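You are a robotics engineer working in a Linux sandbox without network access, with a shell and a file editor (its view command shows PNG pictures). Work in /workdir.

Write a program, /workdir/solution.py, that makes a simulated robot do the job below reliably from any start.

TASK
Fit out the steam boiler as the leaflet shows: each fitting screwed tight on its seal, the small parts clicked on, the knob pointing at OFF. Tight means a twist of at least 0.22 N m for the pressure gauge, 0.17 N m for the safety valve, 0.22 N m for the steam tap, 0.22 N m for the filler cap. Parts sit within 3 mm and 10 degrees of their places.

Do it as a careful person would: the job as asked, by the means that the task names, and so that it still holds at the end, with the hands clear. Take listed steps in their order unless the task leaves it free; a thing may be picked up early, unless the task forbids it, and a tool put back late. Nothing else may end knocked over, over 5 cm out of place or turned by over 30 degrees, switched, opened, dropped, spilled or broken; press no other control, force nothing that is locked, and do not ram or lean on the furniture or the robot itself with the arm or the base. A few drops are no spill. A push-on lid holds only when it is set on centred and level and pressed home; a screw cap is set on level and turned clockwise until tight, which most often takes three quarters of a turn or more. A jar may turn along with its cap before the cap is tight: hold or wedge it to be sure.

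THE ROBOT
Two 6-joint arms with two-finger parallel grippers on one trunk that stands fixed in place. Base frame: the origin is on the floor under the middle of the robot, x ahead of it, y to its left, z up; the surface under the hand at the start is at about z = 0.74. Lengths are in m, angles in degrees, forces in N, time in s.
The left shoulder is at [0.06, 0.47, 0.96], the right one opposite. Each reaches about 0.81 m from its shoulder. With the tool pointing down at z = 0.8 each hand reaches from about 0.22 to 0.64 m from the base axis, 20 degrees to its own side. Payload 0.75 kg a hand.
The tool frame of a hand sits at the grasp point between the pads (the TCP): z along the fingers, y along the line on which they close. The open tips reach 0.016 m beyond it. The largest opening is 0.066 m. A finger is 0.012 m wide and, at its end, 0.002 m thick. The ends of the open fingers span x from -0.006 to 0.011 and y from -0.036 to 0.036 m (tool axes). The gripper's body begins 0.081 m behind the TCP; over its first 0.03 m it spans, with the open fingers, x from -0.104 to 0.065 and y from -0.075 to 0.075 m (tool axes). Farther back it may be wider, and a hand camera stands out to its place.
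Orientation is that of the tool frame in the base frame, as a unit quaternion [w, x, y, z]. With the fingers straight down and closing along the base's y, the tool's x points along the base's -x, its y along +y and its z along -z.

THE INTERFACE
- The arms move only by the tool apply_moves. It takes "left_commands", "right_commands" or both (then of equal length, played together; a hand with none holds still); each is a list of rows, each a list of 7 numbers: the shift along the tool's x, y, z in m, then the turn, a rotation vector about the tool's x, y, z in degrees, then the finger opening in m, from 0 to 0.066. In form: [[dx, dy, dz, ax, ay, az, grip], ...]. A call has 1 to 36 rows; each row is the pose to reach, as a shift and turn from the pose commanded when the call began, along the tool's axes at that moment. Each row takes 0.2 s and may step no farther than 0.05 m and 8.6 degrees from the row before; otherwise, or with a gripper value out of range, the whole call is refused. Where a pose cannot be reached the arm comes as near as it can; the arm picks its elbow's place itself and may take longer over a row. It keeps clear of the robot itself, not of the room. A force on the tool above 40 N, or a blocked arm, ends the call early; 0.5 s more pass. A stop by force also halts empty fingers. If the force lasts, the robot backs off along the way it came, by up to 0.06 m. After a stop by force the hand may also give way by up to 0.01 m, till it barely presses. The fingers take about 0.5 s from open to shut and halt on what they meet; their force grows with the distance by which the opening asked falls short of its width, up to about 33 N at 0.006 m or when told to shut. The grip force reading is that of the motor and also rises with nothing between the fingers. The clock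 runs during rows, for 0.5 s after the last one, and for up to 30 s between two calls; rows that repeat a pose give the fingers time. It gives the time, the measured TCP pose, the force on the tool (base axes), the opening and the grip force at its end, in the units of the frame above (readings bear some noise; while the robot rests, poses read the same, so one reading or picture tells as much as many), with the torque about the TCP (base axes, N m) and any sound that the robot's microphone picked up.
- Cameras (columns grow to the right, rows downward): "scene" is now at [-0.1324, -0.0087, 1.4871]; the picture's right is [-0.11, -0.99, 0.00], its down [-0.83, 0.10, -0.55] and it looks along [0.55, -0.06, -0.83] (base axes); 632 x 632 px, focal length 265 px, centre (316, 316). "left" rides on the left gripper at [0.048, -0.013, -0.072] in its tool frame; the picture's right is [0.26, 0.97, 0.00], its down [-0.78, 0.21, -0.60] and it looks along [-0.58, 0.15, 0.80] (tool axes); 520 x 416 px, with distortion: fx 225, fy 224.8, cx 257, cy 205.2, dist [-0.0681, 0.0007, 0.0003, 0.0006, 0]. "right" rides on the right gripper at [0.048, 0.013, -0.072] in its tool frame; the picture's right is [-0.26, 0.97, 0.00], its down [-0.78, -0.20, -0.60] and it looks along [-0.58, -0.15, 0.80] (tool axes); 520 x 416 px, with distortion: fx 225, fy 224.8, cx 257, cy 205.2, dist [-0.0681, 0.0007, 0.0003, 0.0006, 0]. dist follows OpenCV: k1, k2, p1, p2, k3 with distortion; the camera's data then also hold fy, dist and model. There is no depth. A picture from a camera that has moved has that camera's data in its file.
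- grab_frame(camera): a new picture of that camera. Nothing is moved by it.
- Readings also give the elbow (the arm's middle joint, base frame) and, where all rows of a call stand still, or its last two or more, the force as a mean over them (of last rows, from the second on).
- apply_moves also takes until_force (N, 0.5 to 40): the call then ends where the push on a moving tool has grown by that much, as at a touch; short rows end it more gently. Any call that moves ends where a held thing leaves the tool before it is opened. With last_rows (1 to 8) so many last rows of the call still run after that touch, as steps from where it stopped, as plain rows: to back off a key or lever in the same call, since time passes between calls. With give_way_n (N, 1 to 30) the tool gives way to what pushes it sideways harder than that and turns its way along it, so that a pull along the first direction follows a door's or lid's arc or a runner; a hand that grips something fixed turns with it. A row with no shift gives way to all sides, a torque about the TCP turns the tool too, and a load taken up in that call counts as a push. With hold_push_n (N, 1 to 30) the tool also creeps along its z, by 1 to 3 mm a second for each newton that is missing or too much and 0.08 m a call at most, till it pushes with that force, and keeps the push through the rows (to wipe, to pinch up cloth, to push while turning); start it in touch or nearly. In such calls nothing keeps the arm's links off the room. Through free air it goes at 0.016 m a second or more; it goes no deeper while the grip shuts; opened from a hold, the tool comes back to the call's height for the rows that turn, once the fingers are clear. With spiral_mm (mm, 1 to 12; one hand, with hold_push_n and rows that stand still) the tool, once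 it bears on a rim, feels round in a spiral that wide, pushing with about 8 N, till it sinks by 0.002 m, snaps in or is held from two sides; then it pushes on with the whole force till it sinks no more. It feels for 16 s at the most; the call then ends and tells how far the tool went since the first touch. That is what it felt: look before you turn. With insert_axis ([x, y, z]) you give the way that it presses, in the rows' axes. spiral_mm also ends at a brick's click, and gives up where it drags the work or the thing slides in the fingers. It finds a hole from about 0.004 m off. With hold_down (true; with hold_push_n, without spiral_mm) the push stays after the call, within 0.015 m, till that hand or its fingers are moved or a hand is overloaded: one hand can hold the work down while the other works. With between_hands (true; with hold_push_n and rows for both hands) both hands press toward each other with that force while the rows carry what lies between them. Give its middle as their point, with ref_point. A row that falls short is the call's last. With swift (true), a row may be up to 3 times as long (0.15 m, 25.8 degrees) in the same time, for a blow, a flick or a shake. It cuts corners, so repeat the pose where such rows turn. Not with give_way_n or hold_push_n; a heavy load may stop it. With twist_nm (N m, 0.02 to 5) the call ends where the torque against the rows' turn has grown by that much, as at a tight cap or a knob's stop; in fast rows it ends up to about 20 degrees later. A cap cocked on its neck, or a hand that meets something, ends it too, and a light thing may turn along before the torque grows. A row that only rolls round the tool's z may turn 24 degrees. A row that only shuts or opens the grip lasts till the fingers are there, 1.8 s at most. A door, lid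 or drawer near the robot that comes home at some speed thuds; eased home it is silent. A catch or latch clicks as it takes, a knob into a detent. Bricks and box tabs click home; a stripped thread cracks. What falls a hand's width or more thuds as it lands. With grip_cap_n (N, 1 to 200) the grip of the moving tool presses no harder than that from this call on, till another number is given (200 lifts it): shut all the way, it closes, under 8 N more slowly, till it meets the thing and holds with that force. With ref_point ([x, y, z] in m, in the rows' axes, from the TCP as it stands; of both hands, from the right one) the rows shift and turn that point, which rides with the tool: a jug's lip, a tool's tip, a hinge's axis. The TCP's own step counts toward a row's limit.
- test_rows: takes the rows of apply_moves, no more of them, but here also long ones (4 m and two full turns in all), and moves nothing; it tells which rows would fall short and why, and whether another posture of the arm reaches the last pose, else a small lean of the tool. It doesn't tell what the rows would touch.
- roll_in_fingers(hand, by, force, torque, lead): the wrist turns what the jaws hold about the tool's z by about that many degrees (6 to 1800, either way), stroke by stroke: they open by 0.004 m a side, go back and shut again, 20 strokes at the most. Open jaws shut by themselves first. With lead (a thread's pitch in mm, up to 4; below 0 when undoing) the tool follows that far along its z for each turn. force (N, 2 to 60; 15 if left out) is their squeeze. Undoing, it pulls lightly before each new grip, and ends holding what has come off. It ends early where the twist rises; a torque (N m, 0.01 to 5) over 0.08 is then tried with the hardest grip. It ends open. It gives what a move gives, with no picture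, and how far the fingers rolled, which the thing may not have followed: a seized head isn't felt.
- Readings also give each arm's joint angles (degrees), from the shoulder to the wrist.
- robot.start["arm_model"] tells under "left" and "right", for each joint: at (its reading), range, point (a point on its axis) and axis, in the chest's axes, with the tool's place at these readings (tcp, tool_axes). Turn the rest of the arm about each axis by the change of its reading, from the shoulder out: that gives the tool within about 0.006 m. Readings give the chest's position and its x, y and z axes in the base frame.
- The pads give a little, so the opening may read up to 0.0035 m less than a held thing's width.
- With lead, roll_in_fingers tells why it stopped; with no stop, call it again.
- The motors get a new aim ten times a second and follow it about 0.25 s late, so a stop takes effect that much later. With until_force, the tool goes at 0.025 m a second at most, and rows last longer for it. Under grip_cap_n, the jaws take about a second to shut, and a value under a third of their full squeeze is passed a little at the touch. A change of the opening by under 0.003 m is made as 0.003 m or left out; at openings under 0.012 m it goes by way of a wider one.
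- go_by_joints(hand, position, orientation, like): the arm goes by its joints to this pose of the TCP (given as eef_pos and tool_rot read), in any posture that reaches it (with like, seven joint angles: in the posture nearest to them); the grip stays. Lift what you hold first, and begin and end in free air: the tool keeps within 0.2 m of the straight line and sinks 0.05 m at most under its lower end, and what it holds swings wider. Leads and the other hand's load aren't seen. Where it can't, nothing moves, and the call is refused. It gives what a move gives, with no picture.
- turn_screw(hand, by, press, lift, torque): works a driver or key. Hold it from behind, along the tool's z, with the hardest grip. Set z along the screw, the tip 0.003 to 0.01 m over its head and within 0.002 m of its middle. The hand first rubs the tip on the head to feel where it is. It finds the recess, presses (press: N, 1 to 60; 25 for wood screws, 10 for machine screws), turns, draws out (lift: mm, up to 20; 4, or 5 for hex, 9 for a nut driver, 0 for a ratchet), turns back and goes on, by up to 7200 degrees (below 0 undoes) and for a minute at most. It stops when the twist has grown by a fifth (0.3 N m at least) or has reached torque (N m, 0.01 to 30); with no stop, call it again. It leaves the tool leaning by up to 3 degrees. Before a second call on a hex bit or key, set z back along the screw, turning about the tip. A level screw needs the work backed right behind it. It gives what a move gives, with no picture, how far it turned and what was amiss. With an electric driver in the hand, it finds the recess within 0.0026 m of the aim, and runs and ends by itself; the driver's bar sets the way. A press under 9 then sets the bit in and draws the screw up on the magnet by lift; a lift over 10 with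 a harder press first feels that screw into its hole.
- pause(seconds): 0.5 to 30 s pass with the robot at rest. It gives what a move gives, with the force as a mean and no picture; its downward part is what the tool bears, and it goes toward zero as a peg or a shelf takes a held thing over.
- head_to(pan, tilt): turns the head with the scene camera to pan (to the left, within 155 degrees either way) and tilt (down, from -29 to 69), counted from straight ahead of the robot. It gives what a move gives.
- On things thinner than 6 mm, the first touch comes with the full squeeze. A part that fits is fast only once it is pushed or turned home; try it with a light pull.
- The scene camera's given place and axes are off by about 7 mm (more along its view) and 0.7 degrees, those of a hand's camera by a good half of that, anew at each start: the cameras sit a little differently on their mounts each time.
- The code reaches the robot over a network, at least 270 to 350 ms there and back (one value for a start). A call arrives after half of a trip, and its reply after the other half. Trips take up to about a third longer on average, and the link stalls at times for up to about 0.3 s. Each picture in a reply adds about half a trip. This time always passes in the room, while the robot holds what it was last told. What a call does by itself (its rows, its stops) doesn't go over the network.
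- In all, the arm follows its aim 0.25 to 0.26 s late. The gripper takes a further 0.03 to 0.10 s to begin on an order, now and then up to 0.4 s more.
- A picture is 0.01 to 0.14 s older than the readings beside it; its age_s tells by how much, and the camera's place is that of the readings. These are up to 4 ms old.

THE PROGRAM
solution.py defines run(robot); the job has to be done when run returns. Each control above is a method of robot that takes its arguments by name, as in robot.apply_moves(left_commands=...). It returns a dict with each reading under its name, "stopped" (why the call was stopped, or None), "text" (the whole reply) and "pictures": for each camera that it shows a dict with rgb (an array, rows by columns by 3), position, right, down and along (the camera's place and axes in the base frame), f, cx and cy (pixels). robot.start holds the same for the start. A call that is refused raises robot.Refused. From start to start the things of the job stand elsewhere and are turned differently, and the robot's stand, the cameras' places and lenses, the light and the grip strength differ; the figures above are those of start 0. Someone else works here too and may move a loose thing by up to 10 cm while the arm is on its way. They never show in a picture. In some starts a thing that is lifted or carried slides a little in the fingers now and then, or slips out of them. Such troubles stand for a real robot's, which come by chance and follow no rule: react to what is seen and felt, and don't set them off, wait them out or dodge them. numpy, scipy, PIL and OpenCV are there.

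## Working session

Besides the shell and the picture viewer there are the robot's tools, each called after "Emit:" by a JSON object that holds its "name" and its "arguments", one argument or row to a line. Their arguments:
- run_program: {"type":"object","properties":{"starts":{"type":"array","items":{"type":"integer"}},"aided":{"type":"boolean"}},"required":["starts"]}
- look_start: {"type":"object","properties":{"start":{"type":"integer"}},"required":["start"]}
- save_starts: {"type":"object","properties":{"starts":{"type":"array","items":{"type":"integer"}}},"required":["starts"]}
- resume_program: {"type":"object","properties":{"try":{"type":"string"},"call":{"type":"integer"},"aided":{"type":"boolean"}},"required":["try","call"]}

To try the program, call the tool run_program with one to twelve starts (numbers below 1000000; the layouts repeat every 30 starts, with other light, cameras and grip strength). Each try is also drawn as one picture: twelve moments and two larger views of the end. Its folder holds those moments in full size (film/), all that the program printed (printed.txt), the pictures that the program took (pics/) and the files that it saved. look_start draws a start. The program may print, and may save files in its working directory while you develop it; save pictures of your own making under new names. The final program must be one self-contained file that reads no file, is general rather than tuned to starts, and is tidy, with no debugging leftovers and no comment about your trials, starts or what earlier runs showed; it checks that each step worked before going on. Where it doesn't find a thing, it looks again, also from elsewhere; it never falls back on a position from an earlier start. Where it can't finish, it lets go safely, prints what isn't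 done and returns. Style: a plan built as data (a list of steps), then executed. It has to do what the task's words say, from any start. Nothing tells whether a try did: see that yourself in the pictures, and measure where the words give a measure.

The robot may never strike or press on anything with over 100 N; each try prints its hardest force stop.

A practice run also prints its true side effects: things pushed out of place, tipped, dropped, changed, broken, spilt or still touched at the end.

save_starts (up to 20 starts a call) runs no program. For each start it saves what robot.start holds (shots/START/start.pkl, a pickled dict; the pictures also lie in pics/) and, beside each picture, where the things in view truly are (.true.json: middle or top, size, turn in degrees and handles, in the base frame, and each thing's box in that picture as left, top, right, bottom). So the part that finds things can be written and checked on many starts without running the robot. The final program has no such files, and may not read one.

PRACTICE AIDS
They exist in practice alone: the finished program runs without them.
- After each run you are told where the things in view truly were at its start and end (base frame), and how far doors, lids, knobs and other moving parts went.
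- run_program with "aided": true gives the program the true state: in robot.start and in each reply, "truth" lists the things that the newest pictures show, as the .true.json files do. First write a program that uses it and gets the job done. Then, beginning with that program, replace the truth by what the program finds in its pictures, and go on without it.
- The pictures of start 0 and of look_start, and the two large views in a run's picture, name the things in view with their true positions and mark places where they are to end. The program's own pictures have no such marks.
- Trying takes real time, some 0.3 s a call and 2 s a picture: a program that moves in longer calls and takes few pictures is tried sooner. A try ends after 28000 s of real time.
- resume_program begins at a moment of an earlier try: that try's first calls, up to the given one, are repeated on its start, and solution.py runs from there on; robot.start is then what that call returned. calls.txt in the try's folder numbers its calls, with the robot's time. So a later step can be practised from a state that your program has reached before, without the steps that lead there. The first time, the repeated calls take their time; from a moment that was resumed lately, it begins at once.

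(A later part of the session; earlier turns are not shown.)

```bash
cd /workdir && cat src/h_moves.py src/i_grasps.py
```

```text
# ---------------------------------------------------------------------------- getting about and looking round

TABLE_CLUTTER = slab((230, 900), (-700, 700), (740, 815))
BOILER_CLUTTER = slab((-90, 100), (-148, 148), (0, 45))
SURVEY_POINTS = GRID[::7, ::7].reshape(-1, 2)


class Mover(World):
    """Moves one arm at a time, while the other waits aside."""

    def rest_posture(self, side):
        return solve(side, from_above(side, [0.30, 0.42 * SIGN[side], 1.06]))

    def go(self, arm, q, bulks=None):
        """Takes an arm to these joint angles by a free way."""
        for other in self.arms.values():
            if other is not arm and np.abs(other.q - self.rest_posture(other.side))[:3].max() > 12:
                self.travel(other, self.rest_posture(other.side), bulks)
        self.travel(arm, q, bulks)

    def travel(self, arm, q, bulks):
        bulks = self.bulks() if bulks is None else bulks
        if not arm.in_step:
            arm.jump(arm.q)
        for margin in (0.028, 0.015, 0.006):
            path = route(arm, arm.q, q, self.balls(arm), bulks, margin)
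            if path is not None:
                break
        else:
            raise Trouble(f'no free way for the {arm.side} arm')
        arm.insist(arm.glide(path[1:], pace=0.9 if margin > 0.02 and not arm.cradling else 0.5))

    def sweep(self, arm, points, worth, views, distance, most, bulks):
        """Takes pictures of those points that the views so far show least, while that pays."""
        arm.grip = WIDE if arm.held is None else arm.grip
        for _ in range(most if worth.any() else 0):
            wanted = worth * 0.3 ** self.coverage(views, points, distance)
            gain, q = self.vantage(arm, points, wanted, distance, bulks)
            if gain < 0.02 * worth.sum():
                return
            self.go(arm, q, bulks)
            views.append(self.look(arm))
            self.calibrate_on_boiler(views[-1])

    def field(self, side):
        """Points just over the table and the boiler, and how far each is this arm's to look at."""
        points = np.c_[SURVEY_POINTS, self.floor(SURVEY_POINTS) + 0.015]
        open_ = (norm(points - SHOULDER[side], axis=1) < 0.8) & (LEAFLET_BULK.moved(self.leaflet).distance(points) > 0.02)
        return points, open_ * ramp(points[:, 1] * SIGN[side], -0.08, 0.02) * ramp(np.abs(points[:, 1]), 0.7, 0.55)

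    def survey(self):
        """Calibrates both arms on the boiler and finds what lies on the table."""
        self.adopt(np.zeros(len(DOUBT)), DOUBT)
        views = [self.look(arm) for arm in self.arms.values()]
        for view in views:
            self.calibrate_mount(view)
        for side, arm in self.arms.items():
            arm.jump(self.rest_posture(side))
        for pan in (0, 25, -25, 0):
            if self.find_fixtures(self.robot.grab_frame(camera='scene')['pictures']['scene']):
                break
            self.robot.head_to(pan=pan, tilt=50)
        else:
            raise Trouble('the boiler is not in sight')
        for view in views:
            self.calibrate_on_boiler(view, searching=True)
        for side, arm in self.arms.items():
            own = [view for view in views if view.side == side and view.shows_boiler]
            for distance in (0.3, 0.24, 0.22, 0.2, 0.2, 0.24, 0.24):
                if len(own) < 5:
                    marks, bulks = apply(self.boiler, BOILER_MARKS.centres), self.bulks() + [TABLE_CLUTTER]
                    self.go(arm, self.vantage(arm, marks + 0.005 * UP, np.ones(len(marks)), distance, bulks, own)[1], bulks)
                    views.append(self.look(arm))
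                    own += [views[-1]] * self.calibrate_on_boiler(views[-1], searching=len(own) < 4)
            if len(own) < 4:
                raise Trouble(f'the {side} camera cannot make out the boiler')
            self.calibrate_colours(own)
            points, worth = self.field(side)
            self.sweep(arm, points, worth * (points[:, 2] < 0.8), views, 0.3, 7, bulks)
        self.calibrate_afresh(views)
        self.refit_leaflet(views)
        self.identify(views)
        for arm in list(self.arms.values())[::-1] * 2:
            if any(thing.T is None for thing in self.things.values()):
                points, worth = self.field(arm.side)
                self.sweep(arm, points, worth * (points[:, 2] < 0.8), views, 0.2, 4, self.bulks() + [TABLE_CLUTTER])
                self.identify(views)

    def find(self, thing, places=(), views=()):
        """Looks for a thing in the given views, then in new ones: round where it was and the other places where it
        may be, and farther and farther off."""
        bulks, views = self.bulks() + [TABLE_CLUTTER, BOILER_CLUTTER.moved(self.boiler)], list(views)
        places = [self.boiler[:3, 3] if thing.T is None else thing.centre, *places]
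        thing.expected, thing.T = [] if thing.T is None else [thing.T], None
        if views:
            self.identify(views)
        arms = sorted(self.arms.values(), key=lambda arm: norm(places[-1] - SHOULDER[arm.side]))
        for radius, distance, most in ((0.06, 0.19, 3), (0.15, 0.22, 3), (0.3, 0.26, 4), (2, 0.26, 7), (2, 0.2, 8)):
            for arm in arms:
                if thing.T is not None:
                    return
                points, worth = self.field(arm.side)
                off, count = norm(points[:, None, :2] - np.array(places)[:, :2], axis=2).min(1), len(views)
                self.sweep(arm, points, worth * (off < radius), views, distance, most, bulks)
                if len(views) > count:
                    self.review(views)
        if thing.T is None:
            raise Hopeless(f'the {thing.name} is nowhere to be seen')


# ---------------------------------------------------------------------------- choosing how to take a thing

HOVER = 0.04
DESCENT = list(shift(z=np.array([0, 0.015, HOVER])))
REGRASP_COST = 2.0
TAKEABLE = 4.0
SHOVE, LOW_SHOVE = 0.035, 0.009
PRYING = 0.036
ATTITUDES = np.random.default_rng(0).uniform((0, -55, 0), (68, 55, 360), (600, 3))
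Grasp = namedtuple('Grasp', 'arm hold tool point index')
Pusher = namedtuple('Pusher', 'arm width end load')
Shove = namedtuple('Shove', 'cost pusher tool way', defaults=[None] * 3)


def awkwardness(arm, tools, width, bulks, moves=DESCENT):
    """The cost of each tool pose, with these moves from it; infinite where there is no reach or no room."""
    cost = (angle_between(tools[:, :3, 2], -UP) / 60) ** 2
    cost[cost > 1.4] = np.inf
    spare, room = np.full(len(tools), 99.0), np.full(len(tools), 1.0)
    q = arm.joints_for(tools)
    cost += ramp(q[:, 2], 70, 40) ** 2 + ramp(q[:, 4], 35, 15) ** 2
    for move in moves:
        open_ = np.isfinite(cost)
        spare[open_] = np.minimum(spare[open_], slack(arm.joints_for(move @ tools[open_])))
        cost[spare < 0] = np.inf
    for move in moves:
        open_ = np.isfinite(cost)
        if open_.any():
            room[open_] = np.minimum(room[open_], clearance(move @ tools[open_], hand_balls(width), bulks))
        cost[room < 1.5 * MM] = np.inf
    return cost + ramp(spare, 16, 0) ** 2 + 2 * ramp(room, 9 * MM, 0) ** 2


def pusher(arm, rake=None, in_hand=None):
    """A hand's shut fingertips, or the top end of a part that it holds by the foot."""
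    if rake is None:
        return Pusher(arm, 0, TIP - 4 * MM * UP, hand_balls(0)[:12])
    return Pusher(arm, rake.holds[-1].width, apply(in_hand, (rake.height - 3 * MM) * UP), rake.surface(in_hand)[24::2])


class Planner(Mover):
    """Chooses the arm, the grasp, and any shove or stop on the table by which a thing gets to its place."""

    def grasp_costs(self, holds, T, bulks, play=0.005, dropping=False):
        """The cost of each grasp on a thing at pose T, by arm, hold, lean and azimuth."""
        costs = np.full((2, len(holds), len(LEANS), len(AZIMUTHS)), np.inf, np.float32)
        for i, arm in enumerate(self.arms.values()):
            for j, hold in enumerate(holds):
                tools = (T @ hold.drops if dropping else T) @ hold.tools[hold.fits.any(1)]
                costs[i, j, hold.fits.any(1)] = awkwardness(arm, tools.reshape(-1, 4, 4), hold.opening(play),
                                                            bulks).reshape(tools.shape[:2]) + 0.3 * j * (not hold.aside)
                costs[i, j] += 0.8 * hold.loose * ramp(np.abs(LEANS[:, None]), 30, 50)
        return costs

    def grasp_at(self, holds, index):
        side, kind, lean, azimuth = index
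        hold = holds[kind]
        return Grasp(self.arms[SIDES[side]], hold, hold.tools[lean, azimuth], hold.points[lean], tuple(index))

    def best_grasp(self, hold, T, bulks, across):
        """The easiest grasp without play; its fingers close square to a level direction, if one is given."""
        costs = self.grasp_costs([hold], T, bulks, 0) + 5 * ((T @ hold.tools)[..., :3, 1] @ across) ** 2
        if np.isinf(costs.min()):
            raise Trouble('there is no room for a hand')
        return self.grasp_at([hold], np.unravel_index(costs.argmin(), costs.shape))

    def by_spin(self, thing, T, spins, bulks, dropping=False):
        """The poses that T gives at these steps of spin, and what each grasp costs there."""
        costs = self.grasp_costs(thing.holds, T, bulks, 0.004, dropping)
        return [(T @ rot('z', AZIMUTHS[k]), np.roll(costs, -k, -1)) for k in spins]

    def free_spots(self, thing, bulks):
        """Free places on the table: one between the arms and one in front of each."""
        points = np.c_[GRID[8::3, ::3].reshape(-1, 2), np.full(GRID[8::3, ::3].size // 2, TABLE + 0.01)]
        inland = -TABLE_TOP.moved(self.boiler).distance(points) - 0.015
        room = np.min([inland] + [bulk.distance(points) for bulk in bulks], 0) - thing.shape.radius
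        crowding = np.where(room > 0.006, 0.08 * ramp(room, 0.05, 0), np.inf)
        far = [norm(points - SHOULDER[side], axis=1) for side in SIDES]
        wishes = [np.maximum(*far)] + [norm(points[:, :2] - (0.42, 0.33 * SIGN[side]), axis=1) / 3 for side in SIDES]
        return [points[np.argmin(wish + crowding), :2] for wish in wishes]

    def stops(self, thing, bulks, dropping, tilts=None):
        """The poses in which the thing could be set down on its way, with the grasps' costs."""
        found = []
        for x, y in self.free_spots(thing, bulks):
            for tilt in tilts or thing.tilts:
                T = thing.resting(tilt, 0, 0, TABLE)
                spins = [k for k, spin in enumerate(AZIMUTHS) if thing.lowest(T @ rot('z', spin)) > TABLE - 2 * MM]
                for yaw in [0] if tilt == 0 else range(0, 360 * (tilt < 160), 30):
                    found += self.by_spin(thing, shift(x, y) @ rot('z', yaw) @ T, spins, bulks, dropping)
        return found

    def taking_costs(self, thing, T, bulks):
        """The costs of the grasps that fit. A rising hand strays along its reach, so rings are best pinched across it;
        a tilted one is best taken at its top."""
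        costs = np.where([hold.fits for hold in thing.holds], self.grasp_costs(thing.holds, T, bulks), np.inf)
        for j, hold in enumerate(thing.holds):
            for i, side in enumerate(SIDES * hold.loose):
                costs[i, j] += ((T @ hold.tools)[..., :3, 1] @ unit(T[:3, 3] - SHOULDER[side])) ** 2 \
                    + 20 * ramp(tilt_of(T), 22, 40)
            if hold.aside:
                heights = apply(T @ rot('z', AZIMUTHS), (0, hold.aside * MM, 0))[:, 2]
                costs[:, j] += np.inf if on_peg(thing, T) else 2.5 * ramp(heights.max() - heights, 0, 6 * MM)
        return costs

    def plan_transfer(self, thing, goals, bulks):
        """The first carry of the cheapest way to one of the goals: its cost, the grasp, the pose to set the
        thing at, and whether that is a goal."""
        taking = self.taking_costs(thing, thing.T, bulks)
        own = np.where([[hold.fits for hold in thing.holds]] * 2, 0, np.inf).astype(np.float32)
        for side, kind, lean, _ in thing.failed:
            own[side, kind, max(lean - 1, 0):lean + 2] += 1.2
        places, onward = goals, 2 * np.array([cost for _, cost in goals]) + own
        if (taking + onward).min() > REGRASP_COST + 1:
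            stops = self.stops(thing, bulks, False)
            places, retaking = goals + stops, np.array([cost for _, cost in stops]) + own
            setting = np.array([cost for _, cost in self.stops(thing, bulks, True)]) + own \
                if thing.is_ring else retaking
            for _ in range(2):
                rest = (retaking + onward.min(0)).min((1, 2, 3, 4), keepdims=True)
                onward = np.vstack([onward[:len(goals)], setting + rest + REGRASP_COST])
        total = taking + onward
        place, *index = np.unravel_index(total.argmin(), total.shape)
        return total.min(), self.grasp_at(thing.holds, index), places[place][0], place < len(goals)

    def plan_pry(self, ring, bulks):
        """The arm, its fingertip, and the tool poses that take this tip under the ring's edge, up and across the peg,
        in a level frame whose y points to that edge."""
        frames, options = shift(*ring.T[:2, 3], TABLE + PEG_SEAT) @ rot('z', AZIMUTHS), []
        after = [min(self.taking_costs(ring, T, bulks).min(), 9) for T in frames @ leaning(ring)]
        path = shift(0, ring.radius + np.array([4, -3.5, -10, -18]) * MM, np.array([-4.5, -4.5, 10, 11]) * MM)
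        for arm in self.arms.values():
            for s in (1, -1):
                tip = TIP + [0, s * PRYING / 2, 0]
                tools = path @ rot('x', 135) @ rot('z', 90 + 90 * s) @ pose(-tip)
                costs = np.maximum(*(awkwardness(arm, frames @ tools[i], PRYING, bulks) for i in (0, -1))) \
                    + after + frames[:, :3, 1] @ (10 * ring.T[:3, 2] - 2500 * norm(self.dragged) * self.dragged)
                options.append((costs.min(), arm, tip, tools, frames[costs.argmin()]))
        cost, *best = min(options, key=lambda option: option[0])
        if np.isinf(cost):
            raise Trouble(f'no hand can get under the {ring.name}')
        return best

    def escapes(self, thing, bulks):
        """The straight ways along which a thing could slide to where it can be taken: cost, direction and length.
        Those that lead close by something cost more."""
        points, edge, found = thing.surface(above(thing.T, 3 * MM))[:, :3], TABLE_TOP.moved(self.boiler), []
        least = min(0, *(bulk.distance(points).min() for bulk in bulks)) - MM
        for way in rot('z', AZIMUTHS)[:, :3, 0]:
            cost = 0
            for length in np.arange(0.02, 0.2, 0.02):
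                swept = points + way * np.array([length, length - 0.01])[:, None, None]
                room = min(bulk.distance(swept).min() for bulk in bulks)
                if room < least or edge.distance(swept).max() > -0.015:
                    break
                cost += 0.5 + 0.4 * ramp(room, 0.025, 0)
                taking = self.taking_costs(thing, pose(way * length) @ thing.T, bulks).min()
                if taking < TAKEABLE - 0.4:
                    found.append((cost + taking / 2, way, length))
                    break
        return sorted(found, key=lambda escape: escape[0])

    def shove_at(self, pusher, thing, T, way, bulks):
        """The easiest shove along a way for a thing at pose T: low down and with room to spare, if that can be.
        It is sought over the hand's attitude, and the pusher's height and its distance from the thing."""
        arm, own, foot = pusher.arm, [bulk.moved(T) for bulk in thing.bulks], apply(T, thing.shape.centre)
        foot[2] = thing.lowest(T)
        behind, height = np.mgrid[:60, :70].reshape(2, -1, 1) * MM
        inside = np.min([bulk.distance(foot - behind * way + height * UP) for bulk in own], 0) < 0
        flank = behind[inside].max(initial=0)
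        highest = height[inside & (behind[:, 0] > flank - 1.5 * MM)].max(initial=LOW_SHOVE + 3 * MM) - 3 * MM
        balls = np.vstack([pusher.load, hand_balls(pusher.width)])

        def judged(x):
            gap_, rise = np.clip(x[:, 3:], (0.01, LOW_SHOVE), (0.025, highest)).T
            tools = from_above(arm.side, foot - np.outer(flank + gap_, way) + np.outer(rise, UP), *x.T[:3]) @ pose(-pusher.end)
            room = (slack(arm.joints_for(tools)) + 1) * 2 * MM
            for move, obstacles, less in ((0 * UP, bulks, MM), (way * SHOVE * 0.7, bulks, 0), (0 * UP, own, 4 * MM),
                                          (0.015 * UP, own, 4 * MM)):
                open_ = room > -0.012
                room[open_] = np.minimum(room[open_], clearance(pose(move) @ tools[open_], balls, obstacles, 0.012) - less)
            cost = (x[:, 0] / 70) ** 2 + 70 * (rise - LOW_SHOVE) + 30 * gap_ + 2 * ramp(room, 8 * MM, 0) ** 2
            return cost + np.maximum(-room, 0) / MM, room, tools

        seeds = np.c_[ATTITUDES, np.full(len(ATTITUDES), 0.013), np.resize([LOW_SHOVE, highest, highest], len(ATTITUDES))]
        costs, room, _ = judged(seeds)
        if room.max() > -0.009:
            x, _ = search(lambda x: -judged(x)[0], np.diag([5, 8, 12, 0.003, 0.005]) ** 2, seeds[np.argsort(costs)[:12]], 5)
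            (cost,), (room,), (tool,) = judged(x[None])
            if room > -3 * MM:
                return Shove(cost, pusher, tool, way)
        return Shove(np.inf)

    def plan_shove(self, pushers, thing, escapes, bulks):
        """The first shove along the cheapest escape that one of these pushers can see through."""
        best = Shove(np.inf)
        for (cost, way, length), pusher_ in product(escapes, pushers):
            if cost + 0.5 < best.cost:
                first = last = self.shove_at(pusher_, thing, thing.T, way, bulks)
                if cost + first.cost / 2 < best.cost and length > 0.05:
                    last = self.shove_at(pusher_, thing, pose(way * (length - 0.025)) @ thing.T, way, bulks)
                best = min(best, first._replace(cost=cost + max(first.cost, last.cost) / 2), key=lambda shove: shove.cost)
        return best

    def rake_costs(self, rake, thing, escapes, bulks):
        """For each grasp on the rake, the cost of shoving the thing clear with it; the straighter it is held the better."""
        hold, costs = rake.holds[-1], np.full((2, len(rake.holds), len(LEANS), len(AZIMUTHS)), np.inf, np.float32)
        for (i, arm), (lean, next_lean) in product(enumerate(self.arms.values()), ((0, 1), (-1, -2))):
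            cost = self.plan_shove([pusher(arm, rake, inverse(hold.tools[lean, 0]))], thing, escapes, bulks).cost
            costs[i, -1, lean], costs[i, -1, next_lean] = cost, cost + 0.4
        return costs - min(costs.min(), 99)
```

```bash
cd /workdir && cat src/j_hands.py
```

```text
# ---------------------------------------------------------------------------- taking and setting down


def unspun(T, like):
    """T turned about its own axis to be as near as it can to another pose."""
    return T @ rot('z', heading(T[:3, :3].T @ like[:3, 0]))


def on_boiler(site, height):
    """The pose, in the boiler's frame, of an upright thing on a site with its lower end that high (mm)."""
    return shift(*np.array([*SITES[site], height]) * MM)


class Handler(Planner):
    """Takes things, carries them and sets them down, looking before and after."""

    def set_grip(self, arm, width, force=200):
        arm.grip = width
        arm.command([arm.aim], wait=1, grip_cap_n=force)

    def shut(self, arm, thing, hold, force):
        self.set_grip(arm, 0, force)
        if abs(arm.width + 0.0015 - hold.width) > 0.0045 or arm.width < 0.002:
            raise Trouble(f'the fingers missed the {thing.name}')

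    def slide(self, arm, T, pace=0.3):
        arm.insist(arm.slide(T, pace=pace))

    def rise(self, arm, height=HOVER, pace=0.3):
        self.slide(arm, arm.tool_at(lifted(arm, arm.q, height)), pace)

    def hover(self, arm, T, opening):
        """Brings an empty hand to just above a tool pose."""
        arm.grip = arm.spread = opening
        self.go(arm, arm.joints_for(above(T, HOVER)))

    def merit(self, thing, T, view, outlines, shape=None):
        """How well a fit is borne out by edges and colours."""
        backdrop, T = Backdrop(view, self.bodies(view, [thing])), inverse(self.camera(view)) @ T
        return agreement(outlines) + 0.3 * backdrop.overlap(shape or thing.shape, T[None])[0]

    def refit(self, thing, T, views, doubt):
        """Fits a thing that is close to T, whichever way its spout or its mark points."""
        T, outlines = self.refine(thing, T, views, doubt, reaches=(8, 6, 4, 3, 2, 2))
        if thing.period >= 180:
            return self.refine(thing, self.best_spin(thing, T, views, thing.shape), views, doubt, reaches=(4, 2))
        return T, outlines

    def confirm(self, thing, views):
        """Refits a resting thing to close views of it."""
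        doubt = self.rest_doubt(thing, thing.T, 0.003, 4) * [1, 1, 1, 1.5, 1.5, 1, 1]
        T, outlines = self.refit(thing, thing.T, views, doubt)
        merit = self.merit(thing, T, views[-1], outlines)
        if merit < 0.5:
            wider = self.try_at(thing, thing.T, [Backdrop(view, self.bodies(view, [thing])) for view in views])
            merit, T = wider if wider[0] > merit + 0.05 else (merit, T)
        if merit < FAINT:
            raise Trouble(f'the {thing.name} is not where it was')
        thing.T = T

    def take(self, thing, grasp):
        arm, hold, planned, views, self.last_taken = grasp.arm, grasp.hold, thing.T, [], thing
        self.hover(arm, planned @ grasp.tool, hold.opening(0.007))
        for height in (0.016, 0.008):
            views.append(self.look(arm))
            self.confirm(thing, views)
            target = (unspun(thing.T, planned) if hold.any_spin else thing.T) @ grasp.tool
            if norm(gap(target, planned @ grasp.tool)[3:]) > 35:
                raise Trouble(f'the {thing.name} lies otherwise than it seemed')
            self.slide(arm, above(target, height), 0.1)
        arm.home_in(target, grasp.point, (0.6 if hold.loose else 0.8) * MM)
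        if hold.loose:
            self.set_grip(arm, hold.width + 0.004)
            self.set_grip(arm, hold.width)
        else:
            self.shut(arm, thing, hold, thing.squeeze)
        in_hand = inverse(arm.tool) @ (thing.T if thing.period else unspun(thing.T, planned))
        off_centre = apply(in_hand @ grasp.tool, grasp.point)[1]
        arm.held, arm.grasp, arm.in_hand = thing, grasp, shift(y=-off_centre) @ in_hand
        if thing.is_ring:
            arm.ease_up(7 * MM, grasp.point)
        self.rise(arm, pace=0.12)
        view = self.look(arm)
        try:
            self.check_hand(arm, view)
        except Trouble:
            self.confirm(thing, [view])
            arm.held = None
            raise Trouble(f'the {thing.name} has stayed where it was') from None

    def check_hand(self, arm, view):
        """Measures how the held thing sits between the fingers, searching farther where it may have slid or swung."""
        thing, grasp, guess, back = arm.held, arm.grasp, arm.in_hand, inverse(arm.mount)
        pivot, others = apply(grasp.tool, grasp.point), self.bodies(view, [thing])
        doubt = np.diag([2 * MM, 0.5 * MM, 2 * MM, 6 if grasp.hold.aside else 1.5, 5, 1.5, 4]) ** 2
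        shapes, backdrop = [thing.shape], Backdrop(view, others)
        if arm.cradling:
            most = 2 * thing.radius - arm.width
            shapes = [thing.shape.squashed(guess[1, :3], max(0, most - less * MM)) for less in (0, 1.2, 2.4, 3.6)]

        def place(x):
            return back @ vary(guess, pivot, x)

        def judged(shape, start, spread):
            x, _, outlines = fit([(view, shape, place, others)], spread, start, (9, 7, 5, 3, 2, 2))
            return self.merit(thing, arm.tool @ vary(guess, pivot, x), view, outlines, shape), tuple(x)

        merit, x = max(judged(shape, None, doubt) for shape in shapes)
        if merit < (SURE if thing.is_ring else LIKELY):
            start = search(lambda x: backdrop.overlap(thing.shape, place(x)), 4 * doubt)[0]
            wider = max(judged(shape, start, 4 * doubt) for shape in shapes)
            merit, x = wider if wider[0] > merit + 0.08 else (merit, x)
        if merit < (0.5 if arm.cradling else 0.15):
            raise Trouble(f'the {thing.name} is not seen in the hand')
        T = vary(guess, pivot, np.array(x))
        arm.in_hand = view.in_hand = T if thing.period else unspun(T, inverse(grasp.tool))

    def let_go(self, arm):
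        thing = arm.held
        thing.T, arm.held = arm.tool @ arm.in_hand, None
        self.set_grip(arm, arm.grasp.hold.opening(0.004), thing.squeeze)
        self.rise(arm)

    def landing(self, arm, place):
        """The tool pose that sets the held thing at a place, as nearly so as leaves the hand room and reach."""
        thing, planned, bulks = arm.held, place @ arm.grasp.tool, self.bulks()
        slip, pivot = gap(place @ inverse(arm.in_hand), planned), apply(planned, arm.grasp.point)
        for share in (0,) if arm.grasp.hold.roll else (1, 0.6, 0.3, 0):
            T = nudge(planned, slip * share * [0, 0, 0, 1, 1, 1], pivot)
            T = pose(apply(place, thing.middle) - apply(T @ arm.in_hand, thing.middle)) @ T
            tips = apply(T, hand_balls(arm.width)[:6, :3] * np.array([[[1, 1, 1]], [[1, -1, 1]]]))[..., 2].min()
            T = above(T, TABLE - min(thing.lowest(T @ arm.in_hand) + 0.5 * MM, tips))
            if clearance(T, hand_balls(arm.width + 0.008), bulks)[0] > MM and slack(arm.joints_for(T)) > 2:
                break
        return T

    def set_down(self, arm, place, looking=True):
        """Sets the held thing on the table."""
        thing, drop = arm.held, place @ arm.grasp.hold.drops[arm.grasp.index[3]]
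        self.go(arm, arm.joints_for(above(self.landing(arm, drop), HOVER)))
        if looking:
            self.check_hand(arm, self.look(arm))
        target = self.landing(arm, drop)
        try:
            self.slide(arm, above(target, 0.01), 0.15)
            arm.sink(target, apply(arm.in_hand, thing.middle))
        except Trouble:
            if arm.held.lowest(arm.tool @ arm.in_hand) > TABLE + 0.025:
                raise
            arm.relax()
        self.let_go(arm)
        thing.T = pose((thing.centre - apply(drop, thing.middle)) * [1, 1, 0]) @ place
        if looking:
            self.confirm(thing, [self.look(arm)])

    def bring(self, thing, goals):
        """Gets a thing into a hand that suits one of the goals, which are poses with the costs of the grasps there;
        returns that arm and that pose."""
        self.dislodge(thing)
        for _ in range(5):
            cost, grasp, place, final = self.plan_transfer(thing, goals, self.bulks([thing]))
            if np.isinf(cost):
                raise Trouble(f'no hand can bring the {thing.name} to its place')
            thing.trying = [grasp.index]
            self.take(thing, grasp)
            if final:
                return grasp.arm, place
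            self.set_down(grasp.arm, place)
        raise Trouble(f'the {thing.name} does not come to lie well')

    def move_aside(self, thing):
        self.dislodge(thing)
        self.set_down(*self.bring(thing, self.stops(thing, self.bulks(), True, thing.tilts[:1])))

    def takeable(self, thing):
        return thing.T is not None and not thing.fitted \
            and self.taking_costs(thing, thing.T, self.bulks([thing])).min() < TAKEABLE

    def shove(self, thing, shove):
        arm, planned, end = shove.pusher.arm, thing.centre, shove.pusher.end
        q, start = arm.joints_for(shove.tool), apply(shove.tool, end)
        lift = UP * max(HOVER, thing.surface(thing.T)[:, 2].max() + 0.02 - start[2])
        arm.grip = 0
        self.go(arm, q + stiff_step(arm.side, q, end, lift))
        arm.relax()
        view = self.look(arm)
        if arm.held is not None:
            self.check_hand(arm, view)
            end = pusher(arm, arm.held, arm.in_hand).end
        with suppress(Trouble):  # the pusher may hide the thing
            self.confirm(thing, [view])
        start += (thing.centre - planned) * [1, 1, 0]
        arm.creep(start + lift - 0.01 * UP, end)
        arm.sink(pose(start + MM * UP - apply(arm.tool, end)) @ arm.tool, end)
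        for length, height in ((SHOVE, 0), (SHOVE - 0.014, 0.1), (SHOVE - 0.014, 1)):
            arm.creep(start + shove.way * length + lift * height, end)
        thing.T = pose(shove.way * (SHOVE - 0.01)) @ thing.T
        self.find(thing, views=[self.look(arm)])

    def pry(self, ring):
        """Lifts one side of a ring over the top of its peg with one fingertip, and tips it off."""
        arm, tip, tools, frame = self.plan_pry(ring, self.bulks([ring]))
        self.hover(arm, frame @ tools[0], PRYING)
        views, board = [], self.things['seal board']
        for height in (0.02, 0.012):
            views.append(self.look(arm))
            self.confirm(ring, views)
            frame[:3, 3] = *ring.T[:2, 3], np.clip(ring.T[2, 3] - TABLE - PEG_SEAT, -MM, MM) + TABLE + PEG_SEAT
            self.slide(arm, above(frame @ tools[0], height), 0.1)
        for tool in tools[:2]:
            arm.home_in(frame @ tool, tip, 1.2 * MM)
        arm.ease_up(6 * MM, tip)
        for tool in tools[2:]:
            self.slide(arm, frame @ tool, 0.04)
        self.rise(arm, pace=0.1)
        before = board.centre
        self.find(ring)
        self.dragged += board.centre - before

    def dislodge(self, thing):
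        """Shoves a thing that no hand can take till one can: with the fingertips, or else with a long part as a rake.
        Parts that are in the way of that are moved aside. A ring is pried off its peg."""
        shoves, moved = 0, [thing]
        for _ in range(4):
            if on_peg(thing, thing.T) and not self.takeable(thing):
                self.pry(thing)
        while not self.takeable(thing):
            bulks, shoves = self.bulks([thing]), shoves + 1
            escapes = self.escapes(thing, bulks)
            shove = self.plan_shove([pusher(arm, arm.held, arm.in_hand) for arm in self.arms.values()], thing, escapes, bulks)
            if shove.pusher and shoves < 16:
                self.shove(thing, shove)
            elif self.taking_costs(thing, thing.T, bulks).min() < np.inf:
                break
            elif shoves >= 16 or not self.get_help(thing, escapes, moved):
                raise Trouble(f'no hand can get at the {thing.name}')
        if shoves:
            self.clear_hands()

    def get_help(self, thing, escapes, moved):
        """Takes a rake with which the thing can be shoved, or else moves one more of its neighbours aside."""
        self.clear_hands()
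        for rake in (self.things[name] for name in RAKES):
            if self.takeable(rake):
                goals = [(rake.T, self.rake_costs(rake, thing, escapes, self.bulks([thing, rake])))]
                if self.plan_transfer(rake, goals, self.bulks([rake]))[0] < np.inf:
                    return self.bring(rake, goals)
        for other in sorted(self.placed(moved), key=lambda other: norm(other.centre - thing.centre)):
            if norm(other.centre - thing.centre) < 0.2 and other.holds and not on_peg(other, other.T) and self.takeable(other):
                moved.append(other)
                self.move_aside(other)
                return True
        return False

    def clear_hands(self):
        """Gets the hands empty and up in free air; returns the places where what they held may be."""
        places = []
        for arm in self.arms.values():
            thing, low = arm.held, arm.tool[2, 3] < 0.98
            if low or thing is not None:
                arm.relax()
            if thing is not None:
                places.append(apply(arm.tool @ arm.in_hand, thing.middle))
                arm.held = thing if arm.width > 0.002 else None
            if arm.held is None and arm.grip < arm.spread:
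                self.set_grip(arm, arm.spread)
            if low and not arm.slide(arm.tool_at(lifted(arm, arm.q, HOVER)), pace=0.12):
                arm.relax()
                arm.held = None
                self.set_grip(arm, min(arm.spread + 0.01, WIDE))
                self.rise(arm, pace=0.12)
            if arm.held is not None:
                cost, place = min(((costs[arm.grasp.index], T) for T, costs in self.stops(thing, self.bulks(), True)),
                                  key=lambda stop: stop[0])
                self.set_down(arm, place if np.isfinite(cost) else thing.T, looking=False)
                places.append(thing.centre)
            if arm.tool[2, 3] < 0.96:
                self.travel(arm, lifted(arm, arm.q, 0.08), None)
        return places

    def boiler_seen(self, view, site):
        """The boiler's pose as this one view shows it, which holds for small moves of that arm."""
        guess, back, centre = self.boiler, inverse(self.camera(view)), np.r_[SITES[site], 0] * MM
        doubt, others = np.diag([1.5 * MM] * 3 + [0.5] * 3 + [0.01]) ** 2, self.boiler_target(view)[3]

        def place(x):
            return back @ vary(guess, centre, x)

        x = fit([(view, BOILER_MARKS, place, others + [(BOILER_CASE, back @ guess)])], doubt, reaches=(7, 5, 3, 2))[0]
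        return vary(guess, centre, fit([(view, BOILER, place, others)], doubt, x, (2, 2))[0])

    def sight(self, arm, site, rest):
        """Looks at the held thing and the boiler; returns the tool pose that puts the thing at a pose on a site."""
        view = self.look(arm)
        self.check_hand(arm, view)
        target = self.boiler_seen(view, site) @ rest @ inverse(arm.in_hand)
        if clearance(target, hand_balls(arm.width), self.bulks())[0] < -3 * MM or slack(arm.joints_for(target)) < -6:
            raise Trouble(f'the {arm.held.name} sits badly in the hand')
        return target

    def line_up(self, arm, site, rest, entry):
        """Brings the held thing over a site, its lower end just above the entry; returns the tool pose at which
        it would rest there in a pose given in the boiler's frame."""
        clear = entry - arm.held.lowest(rest)
        self.go(arm, arm.joints_for(above(self.boiler @ rest @ inverse(arm.in_hand), clear + 0.03)))
        for tries in range(4):
            for height, across in ((14, 3), (4, 1.5), (3, 0.45)):
                target = self.sight(arm, site, rest)
                arm.home_in(above(target, clear + height * MM), arm.in_hand[:3, 3], across * MM)
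            if norm(arm.error(target, arm.in_hand[:3, 3])[:2]) < (0.7 + 0.3 * tries) * MM:
                return target
            self.rise(arm, 0.022)
        raise Trouble(f'the {arm.held.name} does not come into line')

    def inspect(self, arm, thing, site):
        """Looks for a thing at each height at which it may be on its site; returns its pose from that site."""
        view = self.look(arm)
        seen = self.boiler_seen(view, site) @ inverse(self.boiler)
        doubt, best = np.array([0.8 * MM, 0.8 * MM, 2.5 * MM, 4, 4, 0.1, 8]), (0.0, None)
        for start in sorted(thing.haunts, key=lambda T: abs(T[2, 3] - thing.T[2, 3])):
            if best[0] < SURE or thing.is_ring:
                T, outlines = self.refit(thing, seen @ unspun(start, thing.T), [view], doubt)
                best = max(best, (self.merit(thing, T, view, outlines), T), key=lambda found: found[0])
        merit, T = best
        if merit < FAINT:
            raise Trouble(f'the {thing.name} is not seen on its site')
        thing.T = inverse(seen) @ T
        return inverse(self.boiler @ on_boiler(site, 0)) @ thing.T
```

```bash
cd /workdir && cat src/k_mates.py src/l_plan.py src/m_run.py; cat dev/e27.py
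```

```text
# ---------------------------------------------------------------------------- fitting things on the boiler

THREAD_TURN = 1080
MOST_TWIST = 0.3
NIP = 8
TRIES = 7


class Fitter(Handler):
    """The ways in which a part goes on: each takes up the work wherever it stands."""

    def is_on(self, thing, step):
        T = inverse(self.boiler @ on_boiler(step.site, 0)) @ thing.T
        highest = max((step.entry + step.rest) / 2, step.rest + 4) * MM
        return not thing.jammed and norm(T[:2, 3]) < 3 * MM and T[2, 3] < highest and tilt_of(T) < 24

    def check_seated(self, thing, step, T, within):
        if abs(T[2, 3] - step.seat * MM) > within or not self.is_on(thing, step):
            raise Trouble(f'the {thing.name} is not down on its seat')

    def fetch(self, thing, step):
        """Gets a part into a hand; returns that arm and the pose, in the boiler's frame, that it is to rest in."""
        thing.jammed, thing.turned = False, 0
        goal = self.boiler @ on_boiler(step.site, step.rest)
        arm, rest = self.bring(thing, self.by_spin(thing, goal, step.spins, self.bulks([thing])))
        return arm, inverse(self.boiler) @ rest

    def lay_ready(self, thing, step):
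        """Moves a part into the open if no hand could take it once the parts before it are on the boiler."""
        before = {self.things[other.part]: self.boiler @ on_boiler(other.site, other.seat)
                  for other in FITTING[:[other.part for other in FITTING].index(step.part)]}
        bulks = self.bulks([thing, *before]) + [bulk.moved(T) for other, T in before.items() for bulk in other.bulks]
        if self.taking_costs(thing, thing.T, bulks).min() > TAKEABLE - 0.4:
            self.move_aside(thing)

    def insert(self, thing, step):
        """Brings a part and slides it on till it rests, feeling round where it does not go on at once; returns
        the arm and the tool pose at which the part would be home."""
        (arm, rest), depth = self.fetch(thing, step), (step.entry - step.rest) * MM
        for _ in range(3):
            target, end = self.line_up(arm, step.site, rest, step.entry * MM), arm.in_hand[:3, 3]
            left = arm.sink(target, end, patience=2)
            if left > depth / 2:
                target = arm.rub(target, end)
                left = arm.sink(target, end, patience=2)
            if left < depth / 2:
                return arm, pose(UP * (step.seat - step.rest) * MM - arm.error(target, end)[:3] * [1, 1, 0]) @ target
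            arm.relax()
            self.rise(arm, 0.025)
        raise Trouble(f'the {thing.name} does not go on')

    def press(self, thing, step, width, across=0 * UP, aside=0 * UP, **forces):
        """Presses a part home with the fingertips that far apart (mm); returns the arm and the height left."""
        hold, seat = Hold(thing.height / MM, width, 0, leans=(0, 60)), self.boiler @ on_boiler(step.site, step.seat)
        bulks = [bulk for bulk in self.bulks([thing]) if norm(bulk.T[:2, 3] - seat[:2, 3]) > 0.002]
        grasp = self.best_grasp(hold, seat, bulks, across)
        arm, clear = grasp.arm, (step.rest - step.seat + 4) * MM
        self.hover(arm, above(seat @ grasp.tool, clear - 0.015), hold.width)
        for height, within in ((0.01, 3 * MM), (0, 0.8 * MM)):
            target = self.boiler_seen(self.look(arm), step.site) @ inverse(self.boiler) @ pose(aside) @ seat @ grasp.tool
            arm.home_in(above(target, clear + height), grasp.point, within)
        left = arm.push(target, grasp.point, **forces)
        self.set_grip(arm, hold.opening(0.005))
        self.rise(arm, pace=0.15)
        self.set_grip(arm, WIDE)
        thing.T = unspun(above(seat, max(left, 0)), thing.T)
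        return arm, left

    def slip_over(self, thing, step):
        """Slips a ring over the tip of its stud, and lets go only when it is seen to be in line."""
        arm, rest = self.fetch(thing, step)
        target = self.line_up(arm, step.site, rest, step.entry * MM)
        for _ in range(4):
            arm.sink(above(target, -MM), arm.in_hand[:3, 3], patience=2)
            view = self.look(arm)
            self.check_hand(arm, view)
            error = gap(self.boiler_seen(view, step.site) @ rest, arm.tool @ arm.in_hand)
            if norm(error[:2]) < 1.1 * MM and norm(error[3:5]) < 21:
                self.let_go(arm)
                return self.inspect(arm, thing, step.site)
            target = pose(error[:3]) @ arm.tool
            arm.home_in(above(target, -error[2]), arm.in_hand[:3, 3], 0.3 * MM)
        raise Trouble(f'the {thing.name} does not come into line')

    def lay_seal(self, thing, step):
        """Lays a seal on its stud and presses it down, on its high and its low side if it is tilted or binds."""
        radius, hinge = thing.radius / MM, 0 * UP
        if not self.is_on(thing, step):
            self.slip_over(thing, step)
        for _ in range(5):
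            if not self.is_on(thing, step):
                raise Trouble(f'the {thing.name} is not on its stud')
            slope = thing.T[:3, 2] * [1, 1, 0]
            hinge = unit(np.cross(UP, slope)) if norm(slope) > 0.17 else hinge
            arm, left = self.press(thing, step, 2 * radius - 8.2, hinge, slope * thing.height, hardest=21, enough=12)
            T, hinge = self.inspect(arm, thing, step.site), arm.tool[:3, 1]
            if left < 2 * MM:
                return self.check_seated(thing, step, T, 3.5 * MM)
        thing.jammed = True
        raise Trouble(f'the {thing.name} does not go down')

    def drop_in(self, thing, step):
        arm, _ = self.insert(thing, step)
        self.let_go(arm)
        self.check_seated(thing, step, self.inspect(arm, thing, step.site), 3 * MM)

    def click_on(self, thing, step):
        """Pushes a part on while it is held, and if that brings no click, harder from above."""
        arm = self.arms['left']
        clicks, seat = arm.clicks, self.boiler @ on_boiler(step.site, step.seat)
        try:
            if not thing.clicked and not self.is_on(thing, step):
                arm, target = self.insert(thing, step)
                if arm.clicks == clicks:
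                    arm.push(target, arm.in_hand[:3, 3], hardest=18)
                self.let_go(arm)
            for _ in range(3):
                if thing.clicked or arm.clicks > clicks:
                    thing.T = unspun(seat, thing.T)
                    return
                arm, left = self.press(thing, step, 0, hardest=33)
                if left < -3 * MM:
                    raise Trouble(f'the {thing.name} is not on its site')
        finally:
            thing.clicked |= arm.clicks > clicks
        thing.jammed = not thing.clicked
        raise Trouble(f'the {thing.name} does not click')

    def best_stroke(self, thing, hold, longest=300):
        """The grasp from which the longest easy turn can be made, and that turn."""
        costs = self.grasp_costs([hold], thing.T, self.bulks([thing]))
        worst, options = np.where(hold.fits, costs, np.inf), []
        for steps in range(1, longest // 15 + 1):
            worst = np.maximum(worst, np.roll(costs, steps, -1))
            options.append((worst.min() + 8 / steps, steps, worst.argmin()))
        cost, steps, index = min(options)
        if np.isinf(cost):
            raise Trouble(f'there is no room to turn the {thing.name}')
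        return self.grasp_at([hold], np.unravel_index(index, costs.shape)), 15 * steps

    def look_over(self, thing, site):
        """Takes a camera over a part that can be turned; returns the part's pose from its site."""
        grasp, stroke = self.best_stroke(thing, thing.holds[0], 60)
        self.hover(grasp.arm, thing.T @ rot('z', -stroke / 2) @ grasp.tool, WIDE)
        return self.inspect(grasp.arm, thing, site)

    def surround(self, grasp, T, site):
        """Brings open fingers down round a part at pose T; returns how its arm's camera would correct T."""
        arm = grasp.arm
        self.hover(arm, T @ grasp.tool, grasp.hold.opening(0.005))
        for height, across in ((0.012, 3 * MM), (0, 1.2 * MM)):
            seen = self.boiler_seen(self.look(arm), site) @ inverse(self.boiler)
            arm.home_in(above(seen @ T @ grasp.tool, height), grasp.point, across)
        return seen

    def swing(self, grasp, T, start, end, lead=0.0, **options):
        """Turns the hand clockwise round the axis of pose T; returns the angle that it got to."""
        arm, angles = grasp.arm, np.linspace(start, end, int(abs(end - start) / 2) + 2)
        path = arm.joints_for(T @ shift(z=-lead * (angles - start) / 360) @ rot('z', -angles) @ grasp.tool)
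        return end if arm.follow(path[1:], **options) else angles[np.abs(path - arm.q).sum(1).argmin()]

    def clamp(self, thing, grasp):
        """Grips a part for turning, no harder than lets it slip before a thread can come to harm."""
        self.shut(grasp.arm, thing, grasp.hold, (1.1 + 0.1 * thing.misses) / grasp.hold.width)

    def unclamp(self, grasp):
        if not grasp.arm.in_step:
            grasp.arm.relax()
        self.set_grip(grasp.arm, grasp.hold.opening(0.004))

    def wrench(self, thing, grasp, T, stroke, pace, lead=0.0):
        """Grips a part, turns it and lets it go; returns the angle turned, and whether the twist stopped the hand."""
        self.clamp(thing, grasp)
        angle = self.swing(grasp, T, 0, stroke, lead, pace=pace, twist_nm=MOST_TWIST)
        stopped = 'torque' in grasp.arm.stop
        self.unclamp(grasp)
        return angle, stopped

    def twists(self, grasp, T, stroke):
        """Makes a stroke in short turns, and yields the twist read after each; it is infinite if it stops the hand."""
        for angle in range(0, stroke, NIP):
            self.swing(grasp, T, angle, angle + NIP, pace=0.25, twist_nm=MOST_TWIST)
            yield np.inf if 'torque' in grasp.arm.stop else grasp.arm.twist(T)

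    def run_down(self, thing, step):
        """Turns a part stroke by stroke till its thread is used up."""
        def place():
            height = step.seat + (step.rest - step.seat) * max(0, 1 - thing.turned / THREAD_TURN)
            return unspun(self.boiler @ on_boiler(step.site, height), thing.T)

        thing.T, lead = place(), (step.rest - step.seat) * MM * 360 / THREAD_TURN
        grasp, stroke = self.best_stroke(thing, thing.holds[0])
        arm, seen = grasp.arm, self.surround(grasp, thing.T, step.site)
        for _ in range(THREAD_TURN // stroke + 5):
            angle, stopped = self.wrench(thing, grasp, seen @ thing.T, stroke, 0.6, lead)
            thing.turned += angle
            thing.T = place()
            if thing.turned > THREAD_TURN * (0.95 if stopped else 0.999):
                break
            if arm.in_step:
                self.swing(grasp, seen @ thing.T, angle, 0, pace=0.9)
            if not arm.in_step or norm(arm.error(seen @ thing.T @ grasp.tool, grasp.point)[:3]) > 4 * MM:
                self.rise(arm)
                seen = self.surround(grasp, thing.T, step.site)
        self.rise(arm)

    def pull_tight(self, thing, step):
        """Whether a slow stroke, with the fingers on the part's flats if it has any, meets the twist asked for,
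        over what the same stroke reads in the air."""
        T = thing.T = unspun(self.boiler @ on_boiler(step.site, step.seat), thing.T)
        grasp, stroke = self.best_stroke(thing, thing.spanner or thing.holds[0], 45)
        self.hover(grasp.arm, T @ grasp.tool, WIDE)
        idle = np.clip(list(self.twists(grasp, above(T, HOVER), stroke)), 0.05, 0.5)
        T = self.surround(grasp, T, step.site) @ T
        self.clamp(thing, grasp)
        tight = any(twist - friction > 1.25 * step.twist for twist, friction in zip(self.twists(grasp, T, stroke), idle))
        self.unclamp(grasp)
        self.rise(grasp.arm, 0.06)
        return tight

    def screw_on(self, thing, step):
        if not self.is_on(thing, step):
            self.let_go(self.insert(thing, step)[0])
        for _ in range(3):
            if thing.turned < 0.95 * THREAD_TURN:
                self.run_down(thing, step)
            proud = ramp(self.look_over(thing, step.site)[2, 3] / MM, step.seat, step.rest)
            if proud < 0.65 and self.pull_tight(thing, step):
                return
            thing.turned = THREAD_TURN * min(1 - proud, 0.7)
        thing.jammed = proud > 0.65
        raise Trouble(f'the {thing.name} does not come tight')

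    def click_and_point(self, thing, step):
        """Clicks a knob on, and turns it till its mark points along the boiler's x."""
        self.click_on(thing, step)
        for _ in range(6):
            off = heading(self.look_over(thing, step.site)[:3, 0])
            if abs(off) < 4:
                return
            thing.T = unspun(self.boiler @ on_boiler(step.site, step.seat), thing.T)
            grasp, stroke = self.best_stroke(thing, thing.holds[0], int(abs(off)) + 15)
            T = thing.T @ rot('z', -stroke * (off < 0))
            self.wrench(thing, grasp, self.surround(grasp, T, step.site) @ T, np.clip(off, -stroke, stroke), 0.2)
            self.rise(grasp.arm)
        raise Trouble(f'the {thing.name} does not point at OFF')

    def recover(self, thing):
        """Clears the hands, and finds a part again, and any other that was being handled."""
        places, other = self.clear_hands(), self.last_taken
        if other not in (None, thing) and not other.fitted:
            with suppress(Hopeless):
                self.find(other, places)
        self.last_taken = None
        if not thing.clicked and thing.turned < 180:
            self.find(thing, places)

    def carry_out(self, step):
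        """Does a step; after a trouble it clears the hands, finds the part again and goes on from there."""
        thing = self.things[step.part]
        heights = np.linspace(step.seat, step.entry, int((step.entry - step.seat) / 5) + 2)
        thing.haunts, thing.habit = [self.boiler @ on_boiler(step.site, height) for height in heights], 0.03
        if thing.is_ring:
            inner = norm(thing.shape.corners[:, :2], axis=1).min()
            for tilt in rot('y', np.array([20, 55])):  # hanging from the tip
                hang = shift(inner * (1 - tilt[0, 0]) - 0.75 * MM, 0, -0.85 * inner * tilt[0, 2]) @ tilt
                thing.haunts += list(self.boiler @ on_boiler(step.site, step.entry) @ rot('z', AZIMUTHS[::3]) @ hang)
        for thing.misses in range(TRIES):
            try:
                if thing.misses or thing.T is None:
                    self.recover(thing)
                step.action(self, thing, step)
                thing.fitted = step.action is not Fitter.lay_ready
                return True
            except Trouble as trouble:
                print(f'{step.part}, try {thing.misses + 1}: {trouble}')
                thing.trying, thing.failed = [], thing.failed + thing.trying
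                if isinstance(trouble, Hopeless):
                    break
        return False

    def withdraw(self):
        """Sets down what is held and takes both hands clear."""
        self.clear_hands()
        for side, arm in self.arms.items():
            self.travel(arm, self.rest_posture(side), None)


# ---------------------------------------------------------------------------- the job

# Heights are in mm over the boiler's top, for a part's lower end: where it enters its site, where it comes to
# rest by its own weight, and where it sits when it is home. The twist, in N m, makes a fitting tight; the spins
# are the steps of AZIMUTHS by which a part may be turned on its site.
Step = namedtuple('Step', 'action part site entry rest seat twist spins', defaults=[0, range(len(AZIMUTHS))])
FITTING = [
    Step(Fitter.lay_seal, 'black seal', 'WATER', 30.8, 30.0, 4.6),
    Step(Fitter.lay_seal, 'green seal', 'STEAM', 22.8, 22.0, 4.6),
    Step(Fitter.lay_seal, 'red seal', 'SAFETY', 22.8, 21.5, 4.6),
    Step(Fitter.lay_seal, 'blue seal', 'GAUGE', 22.8, 21.5, 4.6),
    Step(Fitter.drop_in, 'strainer', 'WATER', 30.8, 8.8, 8.8),
    Step(Fitter.screw_on, 'filler cap', 'WATER', 30.8, 14.6, 8.6, twist=0.22),
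    Step(Fitter.screw_on, 'safety valve', 'SAFETY', 22.8, 13.1, 8.6, twist=0.17),
    Step(Fitter.screw_on, 'steam tap', 'STEAM', 22.8, 13.1, 8.6, twist=0.22, spins=[*range(2, 7), *range(14, 19)]),
    Step(Fitter.screw_on, 'pressure gauge', 'GAUGE', 22.8, 13.1, 8.6, twist=0.22),
    Step(Fitter.click_on, 'red handwheel', 'STEAM', 66.1, 56.5, 55.0),
    Step(Fitter.click_on, 'green lens', 'green post', 8.6, 2.5, 0.0),
    Step(Fitter.click_on, 'red lens', 'red post', 8.6, 2.5, 0.0),
    Step(Fitter.click_on, 'blue stopper', 'OUTLET', 20.0, 5.0, 2.9),
    Step(Fitter.click_and_point, 'heat knob', 'knob pin', 11.8, 2.5, 0.0, spins=[0]),
]
PLAN = [step._replace(action=Fitter.lay_ready) for step in FITTING[6:] + FITTING[4:6]] + FITTING


def attempt(action):
    for _ in range(3):
        try:
            action()
            return True
        except Trouble as trouble:
            print(f'{action.__name__}: {trouble}')
    return False


def run(robot):
    fitter = Fitter(robot)
    if attempt(fitter.survey):
        for step in PLAN:
            if not fitter.carry_out(step) and step in FITTING:
                break
        attempt(fitter.withdraw)
    missing = [step.part for step in FITTING if not fitter.things[step.part].fitted]
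    print('Not fitted: ' + ', '.join(missing) if missing else 'The boiler is fitted out.')
def main(robot):
    global VERBOSE,TRIES;VERBOSE=False;TRIES=4
    simple(fresh(robot))
```

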